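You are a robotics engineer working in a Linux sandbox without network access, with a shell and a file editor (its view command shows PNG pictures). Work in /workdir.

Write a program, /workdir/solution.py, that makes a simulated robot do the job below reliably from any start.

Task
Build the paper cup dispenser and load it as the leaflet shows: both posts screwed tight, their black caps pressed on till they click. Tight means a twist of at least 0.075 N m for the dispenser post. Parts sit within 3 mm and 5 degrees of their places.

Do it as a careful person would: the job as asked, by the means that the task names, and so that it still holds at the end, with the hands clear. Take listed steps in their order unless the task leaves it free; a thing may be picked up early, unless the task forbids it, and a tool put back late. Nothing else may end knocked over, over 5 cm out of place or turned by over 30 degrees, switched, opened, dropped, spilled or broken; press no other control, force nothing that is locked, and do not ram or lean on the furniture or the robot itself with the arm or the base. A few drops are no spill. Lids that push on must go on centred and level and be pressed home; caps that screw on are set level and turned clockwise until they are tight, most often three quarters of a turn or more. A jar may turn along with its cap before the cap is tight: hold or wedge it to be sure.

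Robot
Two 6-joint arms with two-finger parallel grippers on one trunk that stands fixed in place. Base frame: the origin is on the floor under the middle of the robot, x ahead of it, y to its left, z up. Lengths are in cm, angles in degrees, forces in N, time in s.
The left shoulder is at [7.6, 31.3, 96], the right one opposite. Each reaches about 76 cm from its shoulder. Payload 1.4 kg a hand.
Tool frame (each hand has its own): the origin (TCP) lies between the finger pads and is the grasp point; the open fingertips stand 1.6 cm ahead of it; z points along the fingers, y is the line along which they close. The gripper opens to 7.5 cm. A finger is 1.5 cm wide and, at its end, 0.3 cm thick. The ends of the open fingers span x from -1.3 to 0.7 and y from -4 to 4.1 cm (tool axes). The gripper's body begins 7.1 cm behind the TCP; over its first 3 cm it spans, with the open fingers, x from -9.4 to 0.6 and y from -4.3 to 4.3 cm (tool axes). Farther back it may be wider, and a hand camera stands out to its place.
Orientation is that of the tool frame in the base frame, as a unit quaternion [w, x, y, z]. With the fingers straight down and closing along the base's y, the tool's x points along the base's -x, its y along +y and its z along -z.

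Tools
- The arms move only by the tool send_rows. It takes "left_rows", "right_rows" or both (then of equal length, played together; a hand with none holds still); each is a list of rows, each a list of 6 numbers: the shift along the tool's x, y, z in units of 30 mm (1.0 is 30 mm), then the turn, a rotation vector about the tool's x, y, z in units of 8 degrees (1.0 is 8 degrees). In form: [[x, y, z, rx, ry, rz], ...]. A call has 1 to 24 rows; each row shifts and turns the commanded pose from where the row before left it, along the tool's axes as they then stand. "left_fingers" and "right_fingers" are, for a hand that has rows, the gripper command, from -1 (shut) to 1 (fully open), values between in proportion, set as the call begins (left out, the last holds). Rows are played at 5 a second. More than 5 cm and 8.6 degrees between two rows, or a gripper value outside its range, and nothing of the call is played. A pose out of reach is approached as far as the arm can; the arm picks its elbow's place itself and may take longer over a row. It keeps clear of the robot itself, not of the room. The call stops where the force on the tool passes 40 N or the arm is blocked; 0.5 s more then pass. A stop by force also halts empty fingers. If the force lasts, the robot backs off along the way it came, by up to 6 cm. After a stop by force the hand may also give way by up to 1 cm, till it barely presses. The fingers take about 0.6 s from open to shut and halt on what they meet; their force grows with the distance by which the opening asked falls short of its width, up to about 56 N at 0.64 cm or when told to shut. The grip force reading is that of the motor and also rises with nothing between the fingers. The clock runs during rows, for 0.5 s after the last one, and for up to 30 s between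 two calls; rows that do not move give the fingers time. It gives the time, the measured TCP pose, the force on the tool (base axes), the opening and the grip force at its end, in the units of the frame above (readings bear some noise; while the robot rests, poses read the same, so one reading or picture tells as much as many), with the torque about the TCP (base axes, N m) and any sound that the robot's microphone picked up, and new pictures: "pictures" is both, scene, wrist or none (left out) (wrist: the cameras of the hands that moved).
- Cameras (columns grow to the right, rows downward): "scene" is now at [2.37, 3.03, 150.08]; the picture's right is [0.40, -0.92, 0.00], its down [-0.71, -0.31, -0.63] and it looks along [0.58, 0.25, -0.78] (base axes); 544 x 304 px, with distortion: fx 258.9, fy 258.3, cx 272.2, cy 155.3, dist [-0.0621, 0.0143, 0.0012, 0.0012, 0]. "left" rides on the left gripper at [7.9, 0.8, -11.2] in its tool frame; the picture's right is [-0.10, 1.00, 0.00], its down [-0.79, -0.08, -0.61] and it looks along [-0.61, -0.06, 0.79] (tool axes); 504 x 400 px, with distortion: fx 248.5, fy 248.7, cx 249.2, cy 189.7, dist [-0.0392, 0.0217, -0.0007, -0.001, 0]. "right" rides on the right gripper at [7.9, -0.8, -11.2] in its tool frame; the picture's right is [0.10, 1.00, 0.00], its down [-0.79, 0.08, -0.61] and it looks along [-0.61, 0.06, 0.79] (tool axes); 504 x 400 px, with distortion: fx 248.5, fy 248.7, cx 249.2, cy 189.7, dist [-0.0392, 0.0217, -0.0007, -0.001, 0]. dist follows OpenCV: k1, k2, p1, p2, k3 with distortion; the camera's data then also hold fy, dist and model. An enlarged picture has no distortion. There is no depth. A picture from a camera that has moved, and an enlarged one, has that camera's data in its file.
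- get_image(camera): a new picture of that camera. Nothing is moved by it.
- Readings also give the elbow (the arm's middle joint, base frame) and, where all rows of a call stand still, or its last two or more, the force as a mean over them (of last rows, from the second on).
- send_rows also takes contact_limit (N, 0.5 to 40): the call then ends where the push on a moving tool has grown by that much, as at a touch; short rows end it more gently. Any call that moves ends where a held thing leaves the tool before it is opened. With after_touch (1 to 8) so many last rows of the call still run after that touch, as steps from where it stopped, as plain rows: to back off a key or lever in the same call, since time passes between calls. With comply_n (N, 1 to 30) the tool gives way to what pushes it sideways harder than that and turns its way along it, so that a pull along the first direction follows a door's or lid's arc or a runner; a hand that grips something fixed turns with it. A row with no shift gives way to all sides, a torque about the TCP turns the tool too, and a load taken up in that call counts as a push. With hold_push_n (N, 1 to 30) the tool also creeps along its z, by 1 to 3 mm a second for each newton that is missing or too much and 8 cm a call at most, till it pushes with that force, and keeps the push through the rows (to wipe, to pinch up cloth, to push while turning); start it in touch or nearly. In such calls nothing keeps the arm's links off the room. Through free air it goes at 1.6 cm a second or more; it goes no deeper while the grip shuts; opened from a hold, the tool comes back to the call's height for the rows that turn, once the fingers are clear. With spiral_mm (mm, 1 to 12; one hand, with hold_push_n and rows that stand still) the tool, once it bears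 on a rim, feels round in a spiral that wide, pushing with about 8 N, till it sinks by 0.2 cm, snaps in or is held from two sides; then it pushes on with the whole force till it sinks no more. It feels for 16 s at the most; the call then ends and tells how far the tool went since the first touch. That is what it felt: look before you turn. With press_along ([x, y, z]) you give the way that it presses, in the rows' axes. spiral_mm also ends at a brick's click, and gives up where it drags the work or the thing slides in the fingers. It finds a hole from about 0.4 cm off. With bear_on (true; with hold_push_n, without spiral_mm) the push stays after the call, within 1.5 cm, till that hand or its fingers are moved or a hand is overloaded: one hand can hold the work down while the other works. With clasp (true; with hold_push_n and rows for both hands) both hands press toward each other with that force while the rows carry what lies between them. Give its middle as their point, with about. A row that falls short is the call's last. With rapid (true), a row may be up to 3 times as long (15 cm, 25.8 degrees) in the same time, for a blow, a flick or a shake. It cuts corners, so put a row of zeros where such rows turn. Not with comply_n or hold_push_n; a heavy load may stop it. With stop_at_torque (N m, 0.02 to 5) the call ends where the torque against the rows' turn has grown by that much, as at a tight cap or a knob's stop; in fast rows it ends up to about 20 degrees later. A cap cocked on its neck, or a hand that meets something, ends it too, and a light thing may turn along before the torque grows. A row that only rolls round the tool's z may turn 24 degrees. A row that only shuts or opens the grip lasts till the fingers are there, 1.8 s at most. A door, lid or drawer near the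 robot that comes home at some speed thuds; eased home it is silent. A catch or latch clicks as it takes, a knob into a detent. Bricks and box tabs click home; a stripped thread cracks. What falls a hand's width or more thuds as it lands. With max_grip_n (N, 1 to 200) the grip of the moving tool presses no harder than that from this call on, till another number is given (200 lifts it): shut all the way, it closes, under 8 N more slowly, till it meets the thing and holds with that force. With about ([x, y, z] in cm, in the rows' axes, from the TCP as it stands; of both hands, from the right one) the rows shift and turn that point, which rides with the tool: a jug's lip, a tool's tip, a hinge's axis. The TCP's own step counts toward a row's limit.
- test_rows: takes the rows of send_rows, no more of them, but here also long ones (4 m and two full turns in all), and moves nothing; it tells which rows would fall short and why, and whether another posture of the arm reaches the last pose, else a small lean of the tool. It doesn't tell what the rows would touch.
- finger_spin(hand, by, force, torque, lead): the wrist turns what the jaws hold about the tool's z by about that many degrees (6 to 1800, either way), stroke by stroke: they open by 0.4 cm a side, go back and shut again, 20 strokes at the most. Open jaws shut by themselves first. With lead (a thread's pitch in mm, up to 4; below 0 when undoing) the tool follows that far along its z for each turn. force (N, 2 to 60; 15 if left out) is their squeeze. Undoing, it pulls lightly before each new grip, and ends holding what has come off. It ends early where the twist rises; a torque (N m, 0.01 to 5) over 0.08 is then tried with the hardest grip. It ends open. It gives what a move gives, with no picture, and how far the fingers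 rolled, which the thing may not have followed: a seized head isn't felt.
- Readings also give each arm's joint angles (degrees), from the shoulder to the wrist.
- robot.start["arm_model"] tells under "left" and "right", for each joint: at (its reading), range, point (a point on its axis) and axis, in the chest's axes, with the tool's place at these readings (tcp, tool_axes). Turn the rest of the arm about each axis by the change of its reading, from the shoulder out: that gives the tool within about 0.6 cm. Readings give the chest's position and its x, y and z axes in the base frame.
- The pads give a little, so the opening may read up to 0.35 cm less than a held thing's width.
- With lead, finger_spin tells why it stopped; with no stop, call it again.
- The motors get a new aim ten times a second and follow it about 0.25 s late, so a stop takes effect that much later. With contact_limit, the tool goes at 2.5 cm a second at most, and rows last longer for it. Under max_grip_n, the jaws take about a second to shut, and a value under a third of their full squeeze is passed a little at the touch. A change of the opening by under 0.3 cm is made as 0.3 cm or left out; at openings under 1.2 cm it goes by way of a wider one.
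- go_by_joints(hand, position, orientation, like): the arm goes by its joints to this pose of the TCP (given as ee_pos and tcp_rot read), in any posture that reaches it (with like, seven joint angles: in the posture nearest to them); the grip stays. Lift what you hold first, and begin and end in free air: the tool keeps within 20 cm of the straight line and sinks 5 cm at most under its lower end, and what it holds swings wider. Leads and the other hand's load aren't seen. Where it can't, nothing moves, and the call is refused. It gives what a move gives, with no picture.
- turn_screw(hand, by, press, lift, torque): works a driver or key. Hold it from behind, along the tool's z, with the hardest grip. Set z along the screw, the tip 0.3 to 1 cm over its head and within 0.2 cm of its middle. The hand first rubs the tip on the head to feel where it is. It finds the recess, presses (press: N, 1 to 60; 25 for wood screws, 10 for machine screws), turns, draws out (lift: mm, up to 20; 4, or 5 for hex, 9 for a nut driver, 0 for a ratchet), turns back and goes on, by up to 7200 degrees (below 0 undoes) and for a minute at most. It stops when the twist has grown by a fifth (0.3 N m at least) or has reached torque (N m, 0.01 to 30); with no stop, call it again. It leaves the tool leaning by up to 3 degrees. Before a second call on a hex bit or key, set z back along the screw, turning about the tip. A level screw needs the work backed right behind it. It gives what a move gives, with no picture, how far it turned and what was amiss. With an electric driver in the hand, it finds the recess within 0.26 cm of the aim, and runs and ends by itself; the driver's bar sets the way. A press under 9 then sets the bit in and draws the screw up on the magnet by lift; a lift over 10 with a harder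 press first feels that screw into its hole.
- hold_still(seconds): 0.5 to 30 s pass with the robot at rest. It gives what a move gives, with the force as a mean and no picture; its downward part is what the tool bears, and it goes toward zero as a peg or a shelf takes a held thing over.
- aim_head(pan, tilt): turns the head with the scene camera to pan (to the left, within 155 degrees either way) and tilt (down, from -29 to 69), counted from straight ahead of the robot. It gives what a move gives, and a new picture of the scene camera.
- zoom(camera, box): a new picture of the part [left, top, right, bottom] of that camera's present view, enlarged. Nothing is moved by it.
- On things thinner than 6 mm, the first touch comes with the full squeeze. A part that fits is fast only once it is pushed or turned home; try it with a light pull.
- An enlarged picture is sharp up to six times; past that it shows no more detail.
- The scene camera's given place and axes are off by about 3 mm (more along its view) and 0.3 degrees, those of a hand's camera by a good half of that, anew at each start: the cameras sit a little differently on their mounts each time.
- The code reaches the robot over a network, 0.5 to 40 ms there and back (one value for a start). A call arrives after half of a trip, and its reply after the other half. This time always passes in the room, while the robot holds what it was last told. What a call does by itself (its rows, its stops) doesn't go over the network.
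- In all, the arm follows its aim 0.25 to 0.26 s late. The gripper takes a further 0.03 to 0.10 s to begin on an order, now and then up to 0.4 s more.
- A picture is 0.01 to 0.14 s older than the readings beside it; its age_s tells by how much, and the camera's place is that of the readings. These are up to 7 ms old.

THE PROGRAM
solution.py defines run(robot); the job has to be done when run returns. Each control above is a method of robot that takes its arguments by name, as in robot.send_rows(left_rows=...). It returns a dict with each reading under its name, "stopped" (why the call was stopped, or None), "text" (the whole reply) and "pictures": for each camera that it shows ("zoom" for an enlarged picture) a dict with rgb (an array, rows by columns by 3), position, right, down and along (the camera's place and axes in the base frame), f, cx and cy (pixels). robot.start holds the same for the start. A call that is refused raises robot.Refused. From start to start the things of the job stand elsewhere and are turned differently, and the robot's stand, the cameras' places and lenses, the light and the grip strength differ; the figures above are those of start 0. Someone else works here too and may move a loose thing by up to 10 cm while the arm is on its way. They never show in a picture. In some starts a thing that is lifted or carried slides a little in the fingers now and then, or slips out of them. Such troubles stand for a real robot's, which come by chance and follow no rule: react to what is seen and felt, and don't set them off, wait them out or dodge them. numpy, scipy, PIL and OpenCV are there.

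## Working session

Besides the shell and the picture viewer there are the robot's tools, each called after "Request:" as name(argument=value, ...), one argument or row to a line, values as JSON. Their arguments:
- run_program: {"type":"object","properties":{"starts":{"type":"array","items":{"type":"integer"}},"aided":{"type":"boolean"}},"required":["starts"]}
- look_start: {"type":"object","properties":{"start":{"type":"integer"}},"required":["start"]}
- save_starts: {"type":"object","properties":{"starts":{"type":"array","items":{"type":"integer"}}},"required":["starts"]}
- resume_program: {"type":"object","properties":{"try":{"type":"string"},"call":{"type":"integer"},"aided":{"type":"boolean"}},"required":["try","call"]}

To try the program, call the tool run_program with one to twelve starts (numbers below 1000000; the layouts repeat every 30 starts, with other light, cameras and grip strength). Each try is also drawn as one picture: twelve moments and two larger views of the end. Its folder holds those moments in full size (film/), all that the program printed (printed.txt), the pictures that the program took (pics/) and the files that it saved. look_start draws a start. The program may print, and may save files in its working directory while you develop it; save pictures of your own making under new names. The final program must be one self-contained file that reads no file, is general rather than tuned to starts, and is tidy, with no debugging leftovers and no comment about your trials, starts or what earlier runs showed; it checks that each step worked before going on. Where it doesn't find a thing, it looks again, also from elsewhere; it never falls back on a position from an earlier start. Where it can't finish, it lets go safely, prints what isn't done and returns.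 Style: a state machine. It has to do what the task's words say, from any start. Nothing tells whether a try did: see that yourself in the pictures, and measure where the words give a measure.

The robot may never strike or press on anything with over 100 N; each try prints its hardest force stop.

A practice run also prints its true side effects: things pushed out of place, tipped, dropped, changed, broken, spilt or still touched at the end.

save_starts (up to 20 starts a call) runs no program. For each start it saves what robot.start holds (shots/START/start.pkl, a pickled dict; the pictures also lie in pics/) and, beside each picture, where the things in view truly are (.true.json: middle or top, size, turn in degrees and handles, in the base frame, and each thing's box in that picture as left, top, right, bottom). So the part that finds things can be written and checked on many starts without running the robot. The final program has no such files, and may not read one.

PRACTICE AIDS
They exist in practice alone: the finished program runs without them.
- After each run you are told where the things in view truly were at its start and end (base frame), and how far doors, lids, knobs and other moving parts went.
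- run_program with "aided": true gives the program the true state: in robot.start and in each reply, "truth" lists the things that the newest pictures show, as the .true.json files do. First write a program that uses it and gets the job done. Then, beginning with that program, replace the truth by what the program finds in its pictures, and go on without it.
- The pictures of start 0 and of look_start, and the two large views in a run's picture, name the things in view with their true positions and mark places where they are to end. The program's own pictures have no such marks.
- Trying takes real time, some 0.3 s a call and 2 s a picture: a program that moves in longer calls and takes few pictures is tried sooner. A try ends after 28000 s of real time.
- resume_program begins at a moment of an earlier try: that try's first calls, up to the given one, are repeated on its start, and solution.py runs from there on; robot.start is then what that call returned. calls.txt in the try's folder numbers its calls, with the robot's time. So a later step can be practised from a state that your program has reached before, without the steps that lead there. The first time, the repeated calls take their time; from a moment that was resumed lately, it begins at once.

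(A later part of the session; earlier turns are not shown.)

```bash
cd /workdir && cat src/40_kinematics.py src/45_arm.py
```

```text
# ---------------------------------------------------------------- arm kinematics
# Joints, alike for both arms: swivel, shoulder, elbow, wrist pitch, wrist yaw, roll.
# All functions take single values or stacks of them.

ARM_BASE = {'left': vec(6, 30, 96), 'right': vec(6, -30, 96)}
SHOULDER_OUT, UPPER_ARM, FOREARM, WRIST_LINK, WRIST_TO_TCP = 2.0, 26.4, vec(24.5, 0, 6), 7.4, vec(-4.4, 0, -16.63)
PLAY = 0.2
JOINT_LOW, JOINT_HIGH = vec(-100, -45, 22, -88, -88, -118), vec(100, 118, 165, 88, 88, 118)


def about(axis, angle):
    c, s = np.cos(np.radians(angle)), np.sin(np.radians(angle))
    i, j = (axis + 1) % 3, (axis + 2) % 3
    out = np.zeros(np.shape(angle) + (3, 3))
    out[..., axis, axis], out[..., i, i], out[..., j, j], out[..., i, j], out[..., j, i] = 1, c, c, -s, s
    return out


def linkage(side, q):
    """The tool's pose, and a point and the direction of each joint's axis."""
    swivel = about(2, q[..., 0])
    pitch = swivel @ about(1, q[..., 1] + q[..., 2] + q[..., 3] - 180)
    rolled = pitch @ about(0, q[..., 4]) @ about(2, q[..., 5])
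    shoulder = ARM_BASE[side] + SHOULDER_OUT * swivel[..., 0]
    elbow = shoulder + UPPER_ARM * (swivel @ about(1, q[..., 1]))[..., 2]
    wrist = elbow + swivel @ about(1, q[..., 1] + q[..., 2] - 90) @ FOREARM
    cross = wrist - WRIST_LINK * pitch[..., 2]
    tool = np.zeros(q.shape[:-1] + (4, 4))
    tool[..., :3, :3], tool[..., :3, 3], tool[..., 3, 3] = rolled @ FINGERS_DOWN, cross + rolled @ WRIST_TO_TCP, 1
    points = np.stack([0 * cross + ARM_BASE[side], shoulder, elbow, wrist, cross, cross], -2)
    axes = np.stack([swivel[..., 2]] + 3 * [swivel[..., 1]] + [pitch[..., 0], rolled[..., 2]], -2)
    return tool, points, axes


def forward(side, q):
    return linkage(side, q)[0]


def joints_for(side, tool):
    """Joint angles for a tool pose. Out of reach, the elbow's angle is far under its limit."""
    rolled = tool[..., :3, :3] @ FINGERS_DOWN
    cross = tool[..., :3, 3] - rolled @ WRIST_TO_TCP - ARM_BASE[side]
    swivel = np.degrees(np.arctan2(cross[..., 1], cross[..., 0]))
    local = about(2, -swivel) @ rolled
    yaw = -np.degrees(np.arcsin(np.clip(local[..., 1, 2], -1, 1)))
    pitch = np.arctan2(local[..., 0, 2], local[..., 2, 2])
    roll = np.degrees(np.arctan2(local[..., 1, 0], local[..., 1, 1]))
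    out = np.hypot(cross[..., 0], cross[..., 1]) - SHOULDER_OUT + WRIST_LINK * np.sin(pitch)
    up = cross[..., 2] + WRIST_LINK * np.cos(pitch)
    length = norm(FOREARM)
    cosine = (out ** 2 + up ** 2 - UPPER_ARM ** 2 - length ** 2) / (2 * UPPER_ARM * length)
    bend = np.arccos(np.clip(cosine, -1, 1))
    shoulder = np.degrees(np.arctan2(out, up) - np.arctan2(length * np.sin(bend), UPPER_ARM + length * np.cos(bend)))
    elbow = np.degrees(bend + math.atan2(FOREARM[2], FOREARM[0]))
    wrist = np.degrees(pitch) + 180 - shoulder - elbow
    return np.stack([swivel, shoulder, elbow - 100 * np.maximum(cosine - 1, 0), wrist, yaw, roll], -1)


def joint_room(q):
    """Degrees from the nearest joint limit."""
    return np.minimum(q - JOINT_LOW, JOINT_HIGH - q).min(-1)


def screws(tool, points, axes):
    """Steps of the tool, in its own axes, for a degree of turn about each of some lines."""
    return np.c_[np.radians(np.cross(axes, tool[:3, 3] - points)) @ tool[:3, :3], axes @ tool[:3, :3]].T


PALM = [box((-9.4, 0.7), (-4.3, 4.3), (-10.1, -6.5)), box((-7.6, -1.2), (-3.2, 3.2), (-20, -10))]


class Hand(Body):
    """A hand, which truly is some way from where the motors say.

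    Its terms in the filter are joint offsets, sag under gravity, shifts of base and tool, the joints'
    play, and a remainder that holds only near the present posture.
    """
    LOCAL = vec(0.09, 0.09, 0.09, 0.2, 0.2, 0.2)
    SPREAD = np.r_[0.5, 1.0, 1.0, 2.0, 2.0, 1.2, 0.15, 0.15, 1.2, 1.2, 0.3, 0.3, 0.3, 0.5, 0.5, 0.5,
                   0.1, 0.1, 0.1, 0.3, 0.3, 0.3, 0.08, 0.05, 0.05, 0.05, 0.08, 0.08, LOCAL]

    def __init__(self, side, belief):
        super().__init__(side + ' hand', pose(), PALM)
        self.side, self.belief, self.terms = side, belief, np.zeros(len(self.SPREAD))
        self.q, self.play = None, np.zeros(6)
        self.terms[22] = -0.17
        belief.reset(self, self.SPREAD)

    def basis(self, q=None, play=None):
        tool, points, axes = linkage(self.side, self.q if q is None else q)
        joints = screws(tool, points, axes)
        masses = np.vstack([points[2], points[3], apply(tool, (-4.4, 0, -12))])
        load = [np.cross(axes[j], (masses[first:] - points[j]).sum(0))[2] * 0.09
                for j, first in ((1, 0), (2, 1), (3, 2), (4, 2))]
        shifts = np.vstack([tool[:3, :3].T, np.zeros((3, 3))])
        tilts = screws(tool, np.tile(points[0], (3, 1)), np.eye(3))
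        play = self.play if play is None else play
        return np.hstack([joints, joints[:, 1:5] * load, shifts, tilts, np.eye(6), joints * play, np.eye(6)])

    def correct(self, change):
        self.terms = self.terms + change
        self.local = forward(self.side, self.q) @ twist(self.basis() @ self.terms)

    def follow(self, q):
        """Takes in new joint readings. The local remainder fades as the joints move."""
        if self.q is not None and np.abs(q - self.q).max() > 0.12:
            self.play = np.clip(self.play + (q - self.q) / PLAY, -1, 1)
            kept = math.exp(-norm(q - self.q) / 40)
            factors = np.r_[np.ones(len(self.terms) - 6), np.full(6, kept)]
            self.terms = self.terms * factors
            self.belief.scale(self, factors)
            self.belief.loosen(self, (factors < 1) * self.SPREAD * math.sqrt(max(1 - kept ** 2, 0.06)))
        self.q = q
        self.correct(0)

    def joints(self, target):
        """The joint readings at which the hand truly has this pose."""
        q, play = joints_for(self.side, target), self.play
        for _ in range(2):
            q = joints_for(self.side, target @ inverse(twist(self.basis(q, play) @ self.terms)))
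            play = np.clip(self.play + (q - self.q) / PLAY, -1, 1)
        return q
# ---------------------------------------------------------------- the arms

FULL_OPENING = 7.5
JOINT_SIGN = {'left': vec(-1, 1, 1, 1, 1, 1), 'right': vec(1, 1, 1, 1, -1, -1)}
FRICTION = vec(0.19, 0.62, 0.35, 0.2, 0.3, 0.3)  # degrees by which a moving joint trails its aim
SCATTER = vec(0.035, 0.14, 0.25, 0.09, 0.11, 0.13)
REVERSAL = vec(1.1, 1.7, 1.3, 0.8, 1.1, 1.3)  # how many times its friction a joint takes up when it turns back
STIFFNESS = np.radians(vec(80, 75, 75, 10, 10, 10))  # N m for a degree
CLOSE = vec(0.04, 0.04, 0.25, 0.9, 0.9, 0.9)  # slack in place and in turn, along and about the base's axes
LEVER = np.radians(vec(42, 45, 35, 24, 17, 10))  # how far a degree of each joint moves the hand
CAMERA_MOUNT = {side: pose((7.9, 0.8 * sign, -11.27), turn_y(-37.6) @ turn_x(3.45 * sign) @ turn_z(90 + 4.45 * sign))
                for side, sign in (('left', 1), ('right', -1))}


FINGER = np.array([(1.6, 0, 0.17), (-1.2, -2.8, 0.66), (-4.5, -8.3, 2.0), (-6.3, -9, 2.6), (-7.3, -9, 2.3)])  # z, least x, thickness


def finger_shape(sign):
    sections = [[(x, sign * y, z) for x in (back, 0.7) for y in (0, thickness)] for z, back, thickness in FINGER]
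    return [Hull(sections[0] + sections[1]), Hull(sum(sections[1:], []))]


def finger_balls():
    balls = []
    for z in (1.6, 1.1, 0.6, 0, -0.6, -1.2, -1.9, -2.7, -3.6, -4.5, -5.4, -6.3):
        back, thickness = (np.interp(-z, -FINGER[:, 0], FINGER[:, k]) for k in (1, 2))
        count = 2 + int((0.7 - back) / (0.7 if z > -2 else 1.0))
        balls += [(x, y, z, 0) for x in np.linspace(back, 0.7, count) for y in (0, thickness)]
    return np.array(balls)


def hand_balls(sign):
    """Spheres, with some margin, round the palm, the gripper's motor, the camera and its bar."""
    palm = [(x, y, -7.2, 0.85) for x in np.linspace(-8.9, 0.2, 9) for y in np.linspace(-3.8, 3.8, 8)]
    rim = [(x, y, z, r) for x, y, z, r in np.add(palm, (0, 0, -1.1, 0)) if abs(y) > 3.7 or abs(x + 4.35) > 4.5]
    motor = [(-4.4, 0, z, 3.4) for z in np.arange(-10.5, -21, -2)]
    bar = [(x, sign * 0.06 * (x + 4.4), -12.3, 0.85) for x in np.arange(-1, 8, 0.9)]
    return np.array(palm + rim + motor + bar + [(8.9, sign * y, -12.1, 1.8) for y in (0.2, 1.4)])


def limb_balls(side, q):
    """Spheres round the wrist and the forearm."""
    _, points, axes = linkage(side, q)
    elbow, wrist, cross = points[:, 2], points[:, 3], points[:, 4]
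    balls = [(cross - 4.5 * axes[:, 4], 3.6), (cross - 7.5 * axes[:, 4], 3.8), ((cross + wrist) / 2, 4.5)]
    balls += [(wrist + share * (elbow - wrist), 5.5) for share in np.linspace(0, 1, 6)]
    return np.stack([np.c_[middle, np.full(len(q), radius)] for middle, radius in balls], 1)


FINGER_BALLS = finger_balls()


class Arm:
    """One arm. Poses given to it and read from it are true ones, as far as they are known."""

    def __init__(self, link, side):
        self.link, self.side = link, side
        self.hand = Hand(side, link.belief)
        self.camera = Body(side + ' camera', CAMERA_MOUNT[side].copy(), parent=self.hand)
        link.belief.reset(self.camera, (0.15, 0.15, 0.2, 0.2, 0.2, 0.2))
        self.fingers = [Body('finger', pose(), finger_shape(sign), self.hand) for sign in (-1, 1)]
        self.hand_balls = hand_balls(JOINT_SIGN[side][4])
        self.body = Body(side + ' arm', pose())
        self.aim, self.lead, self.bias = None, np.zeros(6), np.zeros(6)
        self.held = None

    @property
    def pose(self):
        return self.hand.local

    @property
    def q(self):
        return self.hand.q

    def take_readings(self, reply):
        self.opening, self.force = reply[self.side + '_gripper_width'], vec(*reply[self.side + '_wrist_force'])
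        self.squeeze = reply[self.side + '_grasp_force']
        q = (vec(*reply[self.side + '_joint angles'])[[0, 1, 3, 4, 5, 6]] - (0, 0, 0, 0, 90, 0)) * JOINT_SIGN[self.side]
        tool, points, axes = linkage(self.side, q)
        shifts = tool[:3, :3] @ screws(tool, points, axes)[:3]
        miss = reply[self.side + '_ee_pos'] - tool[:3, 3]
        self.hand.follow(q + shifts.T @ np.linalg.solve(shifts @ shifts.T + 0.01 * np.eye(3), miss))
        if self.aim is None:
            self.forget_aim()
        for finger, sign in zip(self.fingers, (-1, 1)):
            finger.local = pose((0, sign * self.opening / 2, 0))
        balls = self.balls(joints_for(self.side, self.pose[None]), self.opening)[0]
        self.body.shape = [Balls(balls[balls[:, 3] > 1]), Balls(np.maximum(balls[balls[:, 3] <= 1][::3], (-np.inf,) * 3 + (0.9,)))]

    def balls(self, q, opening, load=None):
        """Spheres round the arm and its load at each of some postures."""
        finger = FINGER_BALLS + (0, opening / 2, 0, 0)
        local = [finger, finger * (1, -1, 1, 1), self.hand_balls]
        if load is not None:
            local.append(np.c_[load, np.full(len(load), 0.1)])
        local, tool = np.vstack(local), forward(self.side, q)
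        middles = local[:, :3] @ tool[:, :3, :3].transpose(0, 2, 1) + tool[:, None, :3, 3]
        radii = np.broadcast_to(local[:, 3:], middles.shape[:2] + (1,))
        return np.concatenate([np.concatenate([middles, radii], -1), limb_balls(self.side, q)], 1)

    def command(self, aims, opening=None, wait=0, **options):
        """Sends the motors' aim through a list of joint angles, after some rows of waiting for the fingers."""
        rows, last = [], forward(self.side, self.aim)
        for goal in forward(self.side, np.array(aims)):
            count = math.ceil(max(np.divide(gap(last, goal), (4.9, 8.4)).max(), 1e-6))
            for target in [blend(last, goal, (k + 1) / count) for k in range(count)]:
                rows.append((untwist(inverse(last) @ target) / (3, 3, 3, 8, 8, 8)).round(6).tolist())
                last = target
        self.aim = aims[-1]
        rows = [[0] * 6] * wait + rows
        if opening is not None:
            options[self.side + '_fingers'] = float(np.clip(2 * opening / FULL_OPENING - 1, -1, 1))
        for first in range(0, len(rows), 24):
            reply = self.link.call('send_rows', **{self.side + '_rows': rows[first:first + 24]}, **options)
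            if reply['stopped']:
                self.forget_aim()
                break
        return reply

    def forget_aim(self):
        self.aim, self.lead = self.q, np.zeros(6)

    def run(self, path, free=True, **options):
        """Moves through a list of joint angles, leading each joint by its friction."""
        before, aims = self.q, []
        for q in path:
            moving = np.abs(q - before) > 0.03
            self.lead = np.where(moving, np.sign(q - before) * FRICTION, self.lead)
            aims.append(q + self.bias + self.lead)
            before = q
        reply = self.command(aims, **options)
        if free and not reply['stopped']:
            self.bias = self.bias + 0.6 * np.clip(path[-1] - self.q, -0.8, 0.8)
        return reply

    def line(self, target, step=3.5, turn_step=7.5, **options):
        """Moves the hand straight to a pose."""
        count = math.ceil(max(np.divide(gap(self.pose, target), (step, turn_step)).max(), 1e-6))
        return self.run([self.hand.joints(blend(self.pose, target, (k + 1) / count)) for k in range(count)], **options)

    def best_nudge(self, target, point, slack):
        """The joint steps that promise most, given that every joint that moves adds some scatter."""
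        tool, points, axes = linkage(self.side, self.q)
        here = apply(self.pose, point)
        effect = np.c_[np.radians(np.cross(axes, here - points)), axes].T / slack[:, None]
        miss = np.r_[apply(target, point) - here, rotvec(target[:3, :3] @ self.pose[:3, :3].T)] / slack
        best, least = None, miss @ miss
        for chosen in itertools.product((False, True), repeat=6):
            if any(chosen):
                columns = effect[:, list(chosen)]
                steps = np.linalg.solve(columns.T @ columns + 0.3 * np.eye(sum(chosen)), columns.T @ miss)
                cost = norm(miss - columns @ steps) ** 2 + norm(columns * SCATTER[list(chosen)]) ** 2
                if cost < least:
                    best, least = np.zeros(6), cost
                    best[list(chosen)] = steps
        return best, norm(miss)

    def nudge(self, steps):
        moving = steps != 0
        reverse = moving & (np.sign(steps) != np.sign(self.lead))
        self.lead = np.where(moving, np.sign(steps) * FRICTION, self.lead)
        change = 0.85 * steps + reverse * self.lead * REVERSAL
        self.command([self.aim + change * share for share in (0.7, 1)])

    def settle(self, target, point=(0, 0, 0), slack=CLOSE, tries=8):
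        """Nudges the joints until a point of the hand is within some slack of where the target has it."""
        for _ in range(tries):
            steps, miss = self.best_nudge(target, point, slack)
            if steps is None or miss < 1:
                return True
            self.nudge(steps)
            self.bias = np.where(steps != 0, np.clip(self.aim - self.q - self.lead, self.bias - 0.2, self.bias + 0.2), self.bias)
        return False

    def sink(self, target, point, touch, slack=CLOSE, step=0.25, push=0.45):
        """Sinks in small steps, keeping a point over its target, until it is there or held up. Gives the height left.

        Nothing can hold it up until it is within touch of the target.
        """
        height, owed = -self.miss(target, point)[2], 0
        for _ in range(40):
            if height < 0.05 or owed > push:
                break
            steps, _ = self.best_nudge(raised(target, height - step), point, slack * (1.5, 1.5, 0.3, 1, 1, 1))
            if steps is not None:
                self.nudge(steps)
            before, height = height, -self.miss(target, point)[2]
            owed = max(owed + step - (before - height), 0) if height < touch else 0
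        return height

    def flex(self, force, point):
        """How far the aim has to lead the joints for a point of the hand to push with some force."""
        _, points, axes = linkage(self.side, self.q)
        return np.cross(axes, (apply(self.pose, point) - points) / 100) @ force / STIFFNESS

    def wiggle(self, point, force, twist_too=0.0):
        """Pushes a point of the hand sideways, round and round and ever harder, so that what it holds finds its hole."""
        share = np.linspace(0.15, 1, 22)
        turning = np.linalg.solve(screws(*linkage(self.side, self.q)), np.r_[np.cross(point, self.pose[2, :3]) * math.pi / 180, self.pose[2, :3]])
        aims = [self.aim + s * (self.flex(force * heading(50 * k), point) + twist_too * math.sin(1.3 * k) * turning) for k, s in enumerate(share)]
        return self.command(aims + [self.aim])

    def press(self, point, force):
        """Pushes straight down with a point of the hand and eases off again."""
        lead = self.flex(-force * UP, point)
        return self.command([self.aim + share * lead for share in (0.2, 0.4, 0.6, 0.8, 1, 1, 1, 1, 0.6, 0.3, 0)])

    def follow(self, q, room):
        """Moves along a route, the more slowly the less room there is."""
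        q = np.vstack([joints_for(self.side, self.pose), q])
        strides = norm(np.diff(q, axis=0) * LEVER, axis=1)
        left = np.cumsum(strides[::-1])[::-1]
        pace = np.minimum(np.clip(1 + 1.6 * ndimage.minimum_filter1d(room, 3), 1, 4.5), 1.2 + 0.6 * left)
        time = np.r_[0, np.cumsum(np.maximum(strides / pace, np.abs(np.diff(q, axis=0)).max(1) / 7.5))]
        moments = np.linspace(0, time[-1], math.ceil(time[-1] + 1e-6) + 1)[1:]
        tools = forward(self.side, np.stack([np.interp(moments, time, joint) for joint in q.T], 1))
        return self.run([self.hand.joints(tool) for tool in tools])

    def miss(self, target, point=(0, 0, 0)):
        return apply(target, point) - apply(self.pose, point)

    def open(self, width, **options):
        return self.command([self.aim], opening=width, **options)

    def grip(self, force):
        self.open(0, max_grip_n=force)

    @property
    def load(self):
        """Points on the part in hand, in the tool's axes."""
        return None if self.held is None else apply(self.held.local, self.held.kind.skin)


class Link:
    """The robot, with the newest readings handed on to the arms."""

    def __init__(self, robot):
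        self.robot, self.belief = robot, Belief()
        self.arms = {side: Arm(self, side) for side in ARM_BASE}
        self.lenses = dict(robot.start['pictures'])
        self.head = Body('scene camera', camera_pose(self.lenses['scene']))
        self.belief.reset(self.head, (0.3, 0.3, 0.45, 0.3, 0.3, 0.3))
        self.hand_on(robot.start)

    def call(self, name, **arguments):
        reply = getattr(self.robot, name)(**arguments)
        self.hand_on(reply)
        return reply

    def hand_on(self, reply):
        if 'left_ee_pos' in reply:
            for arm in self.arms.values():
                arm.take_readings(reply)

    def camera(self, name):
        return self.head if name == 'scene' else self.arms[name].camera

    def picture(self, name, points=None, border=1.0):
        """A picture from a camera: the whole view, or enlarged to some points and a border round them."""
        lens, camera = self.lenses[name], self.camera(name)
        full = vec(*lens['rgb'].shape[1::-1])
        middle, size = full / 2, full
        if points is not None:
            local = apply(inverse(camera.pose), points)
            flat = local[:, :2] / np.maximum(local[:, 2:], 2)
            square = np.minimum((flat ** 2).sum(1, keepdims=True), 2)
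            pixels = flat * (1 + lens['dist'][0] * square + lens['dist'][1] * square ** 2) * lens['f']
            pixels = np.clip(pixels + (lens['cx'], lens['cy']), 0, full)
            span = np.ptp(pixels, axis=0) + 2 * border * lens['f'] / max(local[:, 2].mean(), 2)
            size = full * np.clip((span / full).max(), 1 / 6, 1)
            middle = np.clip((pixels.min(0) + pixels.max(0)) / 2, size / 2, full - size / 2)
        reply = self.call('zoom', camera=name, box=np.r_[middle - size / 2, middle + size / 2].tolist())
        blockers = [body for arm in self.arms.values() for body in [arm.hand] + arm.fingers]
        blockers += [arm.body for side, arm in self.arms.items() if side != name]
        return Picture(reply['pictures']['zoom'], camera, blockers)


def camera_pose(data):
    u, _, v = np.linalg.svd(np.stack([data['right'], data['down'], data['along']], 1))
    return pose(data['position'], u @ v)
```

```bash
cd /workdir && cat src/50_planner.py src/70_job.py
```

```text
# ---------------------------------------------------------------- planning

Transfer = collections.namedtuple('Transfer', 'cost arm grasp pick place')


def upright_path(tool, heights):
    """Poses straight above some tool poses, stacked along a new first axis."""
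    out = np.repeat(tool[None], len(heights), 0)
    out[..., 2, 3] += np.reshape(heights, (-1,) + (1,) * (tool.ndim - 2))
    return out


def posture_cost(q):
    """Grows toward the joints' limits, and a little with a twisted wrist."""
    return (np.maximum(14 - joint_room(q), 0) / 9) ** 2 + (q[..., 4] / 70) ** 2 + (q[..., 5] / 130) ** 2


def crowding_cost(room):
    return np.where(room < 0.1, np.inf, 1.5 * np.maximum(1 - room / 0.8, 0) ** 2)


class Planner:
    """Finds grasps and ways that keep the arms clear of everything known."""

    def __init__(self, arms, things):
        self.arms, self.things = arms, things

    def room(self, arm, q, opening, load=None, skip=()):
        """The least distance from the arm, and from the points of its load, to anything else, at each of some postures."""
        if len(q) > 400:
            return np.concatenate([self.room(arm, q[k:k + 400], opening, load, skip) for k in range(0, len(q), 400)])
        balls = arm.balls(q, opening, load).reshape(-1, 4)
        points, radii = np.ascontiguousarray(balls[:, :3].T), balls[:, 3]
        least = np.minimum(points[2] - TABLE - radii, 3.0)
        bodies = [t for t in self.things if t not in skip and t.parent is not arm.hand]
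        for body in bodies + [other.body for other in self.arms.values() if other is not arm]:
            corners = body.corners()
            near = np.flatnonzero(points[2] - radii < corners[:, 2].max() + 3)
            for axis in (1, 0):
                span = corners[:, axis]
                near = near[np.abs(points[axis, near] - span.mean()) - radii[near] < np.ptp(span) / 2 + 3]
            if len(near):
                least[near] = np.minimum(least[near], body.distance(balls[near, :3]) - radii[near])
        return least.reshape(len(q), -1).min(1)

    def path_cost(self, arm, paths, opening, skip=()):
        """The cost of each of some short paths, given as tool poses stacked by step and then by path."""
        q = joints_for(arm.side, paths)
        cost = np.where(joint_room(q).min(0) > 4, posture_cost(q).max(0), np.inf)
        room = np.full(len(cost), 3.0)
        for step in q:
            alive = np.flatnonzero(np.isfinite(cost) & (room >= 0.1))
            if len(alive):
                room[alive] = np.minimum(room[alive], self.room(arm, step[alive], opening, skip=skip))
        return cost + crowding_cost(room)

    def pick_costs(self, arm, part, tools, opening):
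        """The cost of reaching in to each tool pose and of lifting the part from there."""
        cost = self.path_cost(arm, np.stack([tools @ pose((0, 0, -back)) for back in (0, 2, 4.5)]), opening)
        lifted = joints_for(arm.side, upright_path(tools, [3])[0])
        return np.where(joint_room(lifted) > 4, cost, np.inf)

    def place_costs(self, arm, part, tools, grasp, drop):
        """The cost of lowering the part by drop to each tool pose, of letting go and of drawing back."""
        down = upright_path(tools, np.linspace(0, drop, 2 + int(drop / 3)))
        cost = self.path_cost(arm, down, grasp.width, [part])
        alive = np.isfinite(cost)
        if alive.any():
            away = np.stack([tools[alive] @ pose((0, 0, -back)) for back in (0, 2, 4.5)])
            cost[alive] = np.maximum(cost[alive], self.path_cost(arm, away, release_opening(grasp), [part]))
        return cost

    def transfer(self, part, targets, drop, arms=None, extra=lambda grasp: 0):
        """The best way to take a part and lower it by drop to one of some poses, or None."""
        kind, options, best = part.kind, [], None
        starts = np.array([part.pose @ side @ turned for side in kind.sides for turned in kind.turns])
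        ends = np.array([target @ turned for target in targets for turned in kind.turns])
        for arm, grasp in itertools.product(arms or self.arms.values(), kind.grasps):
            floors = [reach_costs(arm, places @ grasp.tool, rise) for places, rise in ((starts, 3), (ends, drop))]
            options.append((grasp.cost + extra(grasp) + floors[0].min() + floors[1].min(), arm, grasp, floors))
        for floor, arm, grasp, (to_pick, to_place) in sorted(options, key=lambda option: option[0]):
            if floor >= (best.cost if best else np.inf):
                break
            picks, places = starts[np.isfinite(to_pick)], ends[np.isfinite(to_place)]
            pick_costs = self.pick_costs(arm, part, picks @ grasp.tool, grasp.opening)
            if floor - to_pick.min() + pick_costs.min() >= (best.cost if best else np.inf):
                continue
            place_costs = self.place_costs(arm, part, places @ grasp.tool, grasp, drop)
            cost = grasp.cost + extra(grasp) + pick_costs.min() + place_costs.min()
            if cost < (best.cost if best else np.inf):
                best = Transfer(cost, arm, grasp, inverse(part.pose) @ picks[pick_costs.argmin()], places[place_costs.argmin()])
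        return best

    def strokes(self, arm, post, tool, length):
        """Tool poses 4 degrees apart, clockwise round a post; the index of the given one, and those of the best stroke's ends."""
        axis = pose(apply(tool, post.local[:3, 3]))
        tools = np.array([axis @ pose(rotation=turn_z(angle)) @ inverse(axis) @ tool for angle in range(160, -161, -4)])
        q, given = joints_for(arm.side, tools), len(tools) // 2
        free = (joint_room(q) > 6) & (self.room(arm, q, 2.8, skip=[post]) > 0.7)
        free[given] = True
        stretches = ndimage.label(free)[0]
        within = np.flatnonzero(stretches == stretches[given])
        count = min(len(within), length // 4 + 1)
        first = within[np.convolve(posture_cost(q[within]), np.ones(count), 'valid').argmin()]
        return tools, given, first, first + count - 1

    def lookout(self, arm, points, across=None):
        """Tool poses, best first, from which the arm's camera sees some points, if it can across a direction."""
        middle, tools, sights = points.mean(0), [], []
        gaze = unit(vec(-0.3, 0, 1))
        for bearing, tilt, distance in itertools.product(range(-120, 121, 12), (25, 40, 55), (22, 27, 33, 40)):
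            axes = tool_pose((0, 0, 0), bearing, tilt)[:3, :3]
            tools.append(pose(middle - axes @ (gaze * distance + CAMERA_MOUNT[arm.side][:3, 3]), axes))
            parallel = 0 if across is None else (unit(across * (1, 1, 0)) @ heading(bearing)) ** 2
            sights.append(2.5 * parallel + distance / 15 + (55 - tilt) / 50)
        q = joints_for(arm.side, np.array(tools))
        costs = np.where(joint_room(q) > 6, sights + 0.4 * posture_cost(q), np.inf)
        order = np.argsort(costs)[:min(np.isfinite(costs).sum(), 60)]
        order = order[self.room(arm, q[order], FULL_OPENING) > 2.5] if len(order) else order
        screens = [b for other in self.arms.values() if other is not arm for b in [other.body] + other.fingers]
        for k in order:
            eye = apply(tools[k], CAMERA_MOUNT[arm.side][:3, 3])
            costs[k] += 3 * np.any([body.hides(points, eye, 0) for body in screens], 0).mean()
        return [tools[k] for k in sorted(order, key=costs.__getitem__)]

    def route(self, arm, goal, opening, load=None):
        """Postures that lead from the present one to the goal, each with the room that it has, or None."""
        ends = joints_for(arm.side, np.array([arm.pose, goal]))
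        end_room, end_places = self.room(arm, ends, opening, load), forward(arm.side, ends)[:, :3, 3]
        for margin in (1.8, 0.9, 0.4):
            def needed(q):
                away = cdist(forward(arm.side, q)[:, :3, 3], end_places)
                return np.minimum((end_room - 0.25 * np.abs(end_room) - 0.05 + 0.05 * margin * away).min(1), margin)

            nodes = via_postures(arm.side, ends)
            nodes = np.vstack([ends, nodes[self.room(arm, nodes, opening, load) > needed(nodes)]])
            lengths, edges = cdist(nodes * LEVER, nodes * LEVER) + 3, {}
            for _ in range(150):
                total, before = dijkstra(lengths, indices=0, return_predecessors=True)
                if not np.isfinite(total[1]):
                    break
                chain = [1]
                while chain[0]:
                    chain.insert(0, before[chain[0]])
                for a, b in zip(chain, chain[1:]):
                    if (a, b) not in edges:
                        q = np.linspace(nodes[a], nodes[b], int(lengths[a, b] / 1.2))[1:]
                        room = self.room(arm, q, opening, load)
                        if (room < needed(q)).any():
                            lengths[a, b] = lengths[b, a] = np.inf
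                            break
                        edges[a, b] = np.c_[q, room]
                else:
                    steps = np.vstack([edges[edge] for edge in zip(chain, chain[1:])])
                    return steps[:, :6], steps[:, 6]
        return None


def release_opening(grasp):
    return min(grasp.width + 1.2, FULL_OPENING)


def reach_costs(arm, tools, rise):
    q = joints_for(arm.side, upright_path(tools, [0, rise]))
    return np.where(joint_room(q).min(0) > 4, posture_cost(q).max(0), np.inf)


def via_postures(side, ends):
    """Postures to pass through: ways out from both ends, and others high up between them."""
    rng, tools = np.random.default_rng(0), []
    for tool in forward(side, ends):
        inward = unit((ARM_BASE[side] - tool[:3, 3]) * (1, 1, 0))
        ways = [UP, -tool[:3, 2], unit(UP + inward)] + [turn_z(angle) @ inward for angle in (-50, -25, 0, 25, 50)]
        tools += [shifted(tool, way * length) for way in ways for length in (4, 8, 14)]
    first, last = forward(side, ends)
    for share in np.linspace(0, 1, 40):
        q = ends[0] + share * (ends[1] - ends[0])
        place = ARM_BASE[side] * (1, 1, 0) + rng.uniform(26, 46) * heading(q[0] + rng.normal(0, 8)) + UP * rng.uniform(90, 112)
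        tools.append(pose(place, forward(side, q)[:3, :3]))
    q = joints_for(side, np.array(tools))
    return q[joint_room(q) > 4]
# ---------------------------------------------------------------- the job

STEPS = [(POST, 1), (POST, -1), (BLUE_PLATE, 0), (COLLAR, 0), (TUBE, 0), (WHITE_PLATE, 0), (CAP, 1), (CAP, -1), (CUPS, 0), (LID, 0)]
TIGHT = 0.11  # N m
STROKE = 120
THREAD = 1440  # degrees from the start of a post's thread to its end


class Setback(Exception):
    """Something didn't work out, and the part in question has to be found and taken anew."""


class Job:
    """The state machine. Each state is a method that returns the next one."""

    def __init__(self, robot):
        self.link = Link(robot)
        self.arms, self.belief = self.link.arms, self.link.belief
        self.things, self.fitted = [], []
        self.planner = Planner(self.arms, self.things)
        self.foot = self.part = self.plan = None
        self.setbacks = 0

    # ------------------------------------------------------------ helpers

    @property
    def arm(self):
        return self.plan.arm

    def other(self, arm):
        return next(other for other in self.arms.values() if other is not arm)

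    def look(self, *views):
        """Takes pictures, each given as a camera and the points to enlarge, and corrects all poses by them."""
        fit = self.belief.fit([self.link.picture(*view) for view in views], self.things)
        self.belief.accept(fit)
        return fit

    def travel(self, arm, goal):
        route = self.planner.route(arm, goal, arm.opening, arm.load)
        if route is None:
            raise Setback('no free way for the %s arm' % arm.side)
        if arm.follow(*route)['stopped']:
            raise Setback('the %s arm was stopped' % arm.side)

    def park(self, arm):
        sign = np.sign(ARM_BASE[arm.side][1])
        goal = tool_pose((20, 46 * sign, 99), 35 * sign)
        if gap(arm.pose, goal)[0] > 4:
            self.travel(arm, goal)

    def over(self, height):
        """The pose of the hand at which the part in it is over its place, at some height."""
        place = self.plan.place.copy()
        place[2, 3] = height
        return self.foot.pose @ place @ inverse(self.part.local)

    def offset(self):
        """Where the part is: sideways from its place, and up from the foot."""
        return apply(inverse(self.foot.pose), self.part.position) - self.plan.place[:3, 3] * (1, 1, 0)

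    def check_hold(self):
        if not -0.6 < self.arm.opening - self.plan.grasp.width < 0.4 or self.arm.opening < 0.08:
            raise Setback('the %s is not in the fingers' % self.part.name)

    def expect_slip(self, size=1.0):
        self.belief.loosen(self.part, size * vec(0.15, 0.15, 0.15, 2, 2, 0 if self.part.kind.round else 2))

    # ------------------------------------------------------------ states

    def survey(self):
        for arm in self.arms.values():
            sign = np.sign(ARM_BASE[arm.side][1])
            arm.line(tool_pose((20, 46 * sign, 99), 35 * sign), step=4.5)
        self.find_all()
        return self.calibrate

    def calibrate(self):
        for arm in self.arms.values():
            sign = np.sign(ARM_BASE[arm.side][1])
            for x, y, z, bearing, tilt in ((32, 30, 96, 0, 10), (34, 20, 92, -60, 20), (40, 32, 95, 10, 30)):
                self.travel(arm, tool_pose((x, y * sign, z), bearing * sign, tilt))
                self.look((arm.side, None))
            self.park(arm)
        return self.choose

    def choose(self):
        if len(self.fitted) == len(STEPS):
            return self.finish
        for arm in self.arms.values():
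            self.park(arm)
        self.refresh()
        kind, side = STEPS[len(self.fitted)]
        place = pose((side * np.sign(self.foot.pose[1, 0]) * POST_SPAN, 0, kind.released))
        loose = [thing for thing in self.things if thing.name == kind.name and thing.parent is None]
        plans = [(self.planner.transfer(part, [self.foot.pose @ place], kind.meets - kind.released + 1.5), part)
                 for part in sorted(loose, key=lambda part: -side * part.position[1])]
        plans = [(plan, part) for plan, part in plans if plan]
        if not plans:
            raise Setback('no way to take the %s to its place' % kind.name)
        plan, self.part = plans[0]
        self.plan = plan._replace(place=inverse(self.foot.pose) @ plan.place)
        return self.pick

    def pick(self):
        arm, part, grasp = self.arm, self.part, self.plan.grasp

        def tool(back):
            return part.pose @ self.plan.pick @ grasp.tool @ pose((0, 0, -back))

        arm.open(grasp.opening)
        self.travel(arm, tool(4.5))
        self.confirm(self.look((arm.side, None), (arm.side, part.corners())))
        arm.line(tool(1.8), step=1.5)
        self.confirm(self.look((arm.side, part.corners())))
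        arm.line(tool(0), step=1)
        arm.settle(tool(0), slack=vec(0.08, 0.08, 0.12, 1.2, 1.2, 1.2), tries=5)
        arm.grip(part.kind.force)
        self.check_hold()
        part.put(part.pose @ self.plan.pick, arm.hand)
        arm.held = part
        self.belief.reset(part, np.zeros(6))
        self.expect_slip()
        arm.line(raised(arm.pose, 3), step=1)
        self.check_hold()
        self.confirm(self.look((arm.side, part.corners())))
        return self.carry

    def confirm(self, fit):
        support, count = fit.match(self.part)
        if count > 15 and support < 0.2:
            raise Setback('the %s is not where it was' % self.part.name)

    def carry(self):
        arm, part, helper = self.arm, self.part, self.other(self.arm)
        self.travel(arm, self.over(part.kind.meets + 1.8))
        self.check_hold()
        self.expect_slip(2)
        self.cameras = [arm.side, 'scene']
        self.look((arm.side, None))
        self.confirm(self.look_close())
        lookouts = self.planner.lookout(helper, self.zone(), part.position - arm.camera.position)
        if lookouts:
            helper.open(FULL_OPENING)
            self.travel(helper, lookouts[0])
            self.look((helper.side, None))
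            self.cameras = [arm.side, helper.side]
        return self.align

    def zone(self):
        return self.part.corners((-2.5, min(self.part.kind.height, 3)))

    def look_close(self):
        return self.look(*[(camera, self.zone()) for camera in self.cameras])

    @property
    def slack(self):
        return CLOSE * (1, 1, 1, 1, 1, 6 if self.part.kind.round else 0.4)

    def align(self):
        arm, part = self.arm, self.part
        arm.line(self.over(part.kind.meets + 0.8), step=1)
        for _ in range(3):
            self.look_close()
            before = self.offset()
            arm.settle(self.over(part.kind.meets + 0.35), part.local[:3, 3], self.slack, tries=6)
            if norm(self.offset() - before) < 0.15:
                break
        return self.insert

    def insert(self):
        arm, part, kind = self.arm, self.part, self.part.kind
        goal = max(kind.caught - 0.6, kind.released - 0.3)
        for force in (0.8, 1.4, None):
            arm.sink(self.over(goal), part.local[:3, 3], kind.meets + 0.15 - goal, self.slack)
            if self.offset()[2] < kind.caught or force is None:
                break
            arm.wiggle(part.local[:3, 3], force, 0 if kind.round else 2 * force)
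        self.expect_slip()
        self.look_close()
        if self.offset()[2] < kind.caught and lean(part.pose) < 6:
            return self.screw if kind is POST else self.slide
        self.setbacks += 1
        if self.setbacks > 4:
            raise Setback('the %s does not go in' % part.name)
        arm.line(raised(arm.pose, kind.meets + 1.2 - self.offset()[2]), step=1)
        return self.align

    def slide(self):
        arm, part = self.arm, self.part
        heights = np.arange(self.offset()[2], part.kind.seat - 0.2, -0.2)
        q = joints_for(arm.side, np.array([self.over(height) for height in heights]))
        free = (joint_room(q) > 3) & (self.planner.room(arm, q, release_opening(self.plan.grasp), skip=[part]) > 0.3)
        lowest = min(heights[max(np.argmin(np.r_[free, False]) - 1, 0)], part.kind.released) if len(heights) else part.kind.released
        if self.offset()[2] - lowest > 0.8:
            arm.line(self.over(lowest + 0.3), step=0.6, free=False)
        arm.sink(self.over(lowest), part.local[:3, 3], 1.0, self.slack * 3, push=0.3)
        return self.release

    def screw(self):
        arm, post = self.arm, self.part
        self.park(self.other(arm))
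        tools, at, first, last = self.planner.strokes(arm, post, self.over(1.5), STROKE)
        self.mount(1.5)

        def sweep(start, end, rise, **options):
            picks = np.linspace(start, end, 2 + abs(start - end) // 2).round().astype(int)[1:]
            return arm.run([arm.hand.joints(raised(tools[k], rise)) for k in picks], **options)

        turned = stops = 0
        while stops < 2 or turned < THREAD - 150:
            if turned > THREAD + 500 or stops > 5:
                raise Setback('the post does not get tight')
            if turned or stops:
                sweep(at, first, 0.1, opening=2.8, wait=1)
                arm.settle(tools[first], slack=vec(0.25, 0.25, 0.6, 2, 2, 2), tries=2)
                at = first
            reply = sweep(at, last, -0.3, free=False, opening=0, wait=2, max_grip_n=post.kind.force, stop_at_torque=TIGHT)
            self.check_hold()
            before, at = at, int(np.argmin([gap(tool, arm.pose)[1] for tool in tools]))
            turned += gap(tools[before], tools[at])[1]
            stops = stops + 1 if reply['stopped'] else 0
        return self.release

    def mount(self, height):
        place = self.plan.place.copy()
        place[2, 3] = height
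        self.part.put(self.foot.pose @ place, self.foot)
        self.arm.held = None
        self.belief.reset(self.part, (0.04, 0.04, 0.08, 0.3, 0.3, 0 if self.part.kind.round else 0.4))

    def release(self):
        arm = self.arm
        arm.open(release_opening(self.plan.grasp))
        self.mount(self.part.kind.seat)
        arm.line(arm.pose @ pose((0, 0, -4.5)), step=1.2)
        return self.inspect

    def inspect(self):
        self.belief.loosen(self.part, (0.05, 0.05, 0.3, 1, 1, 0))
        self.belief.loosen(self.foot, (0.05, 0.05, 0, 0, 0, 0.4))
        self.look((self.arm.side, self.part.corners()), ('scene', self.part.corners()))
        self.fitted.append(self.part)
        self.setbacks = 0
        return self.choose

    def finish(self):
        for arm in self.arms.values():
            self.park(arm)
        return None
```

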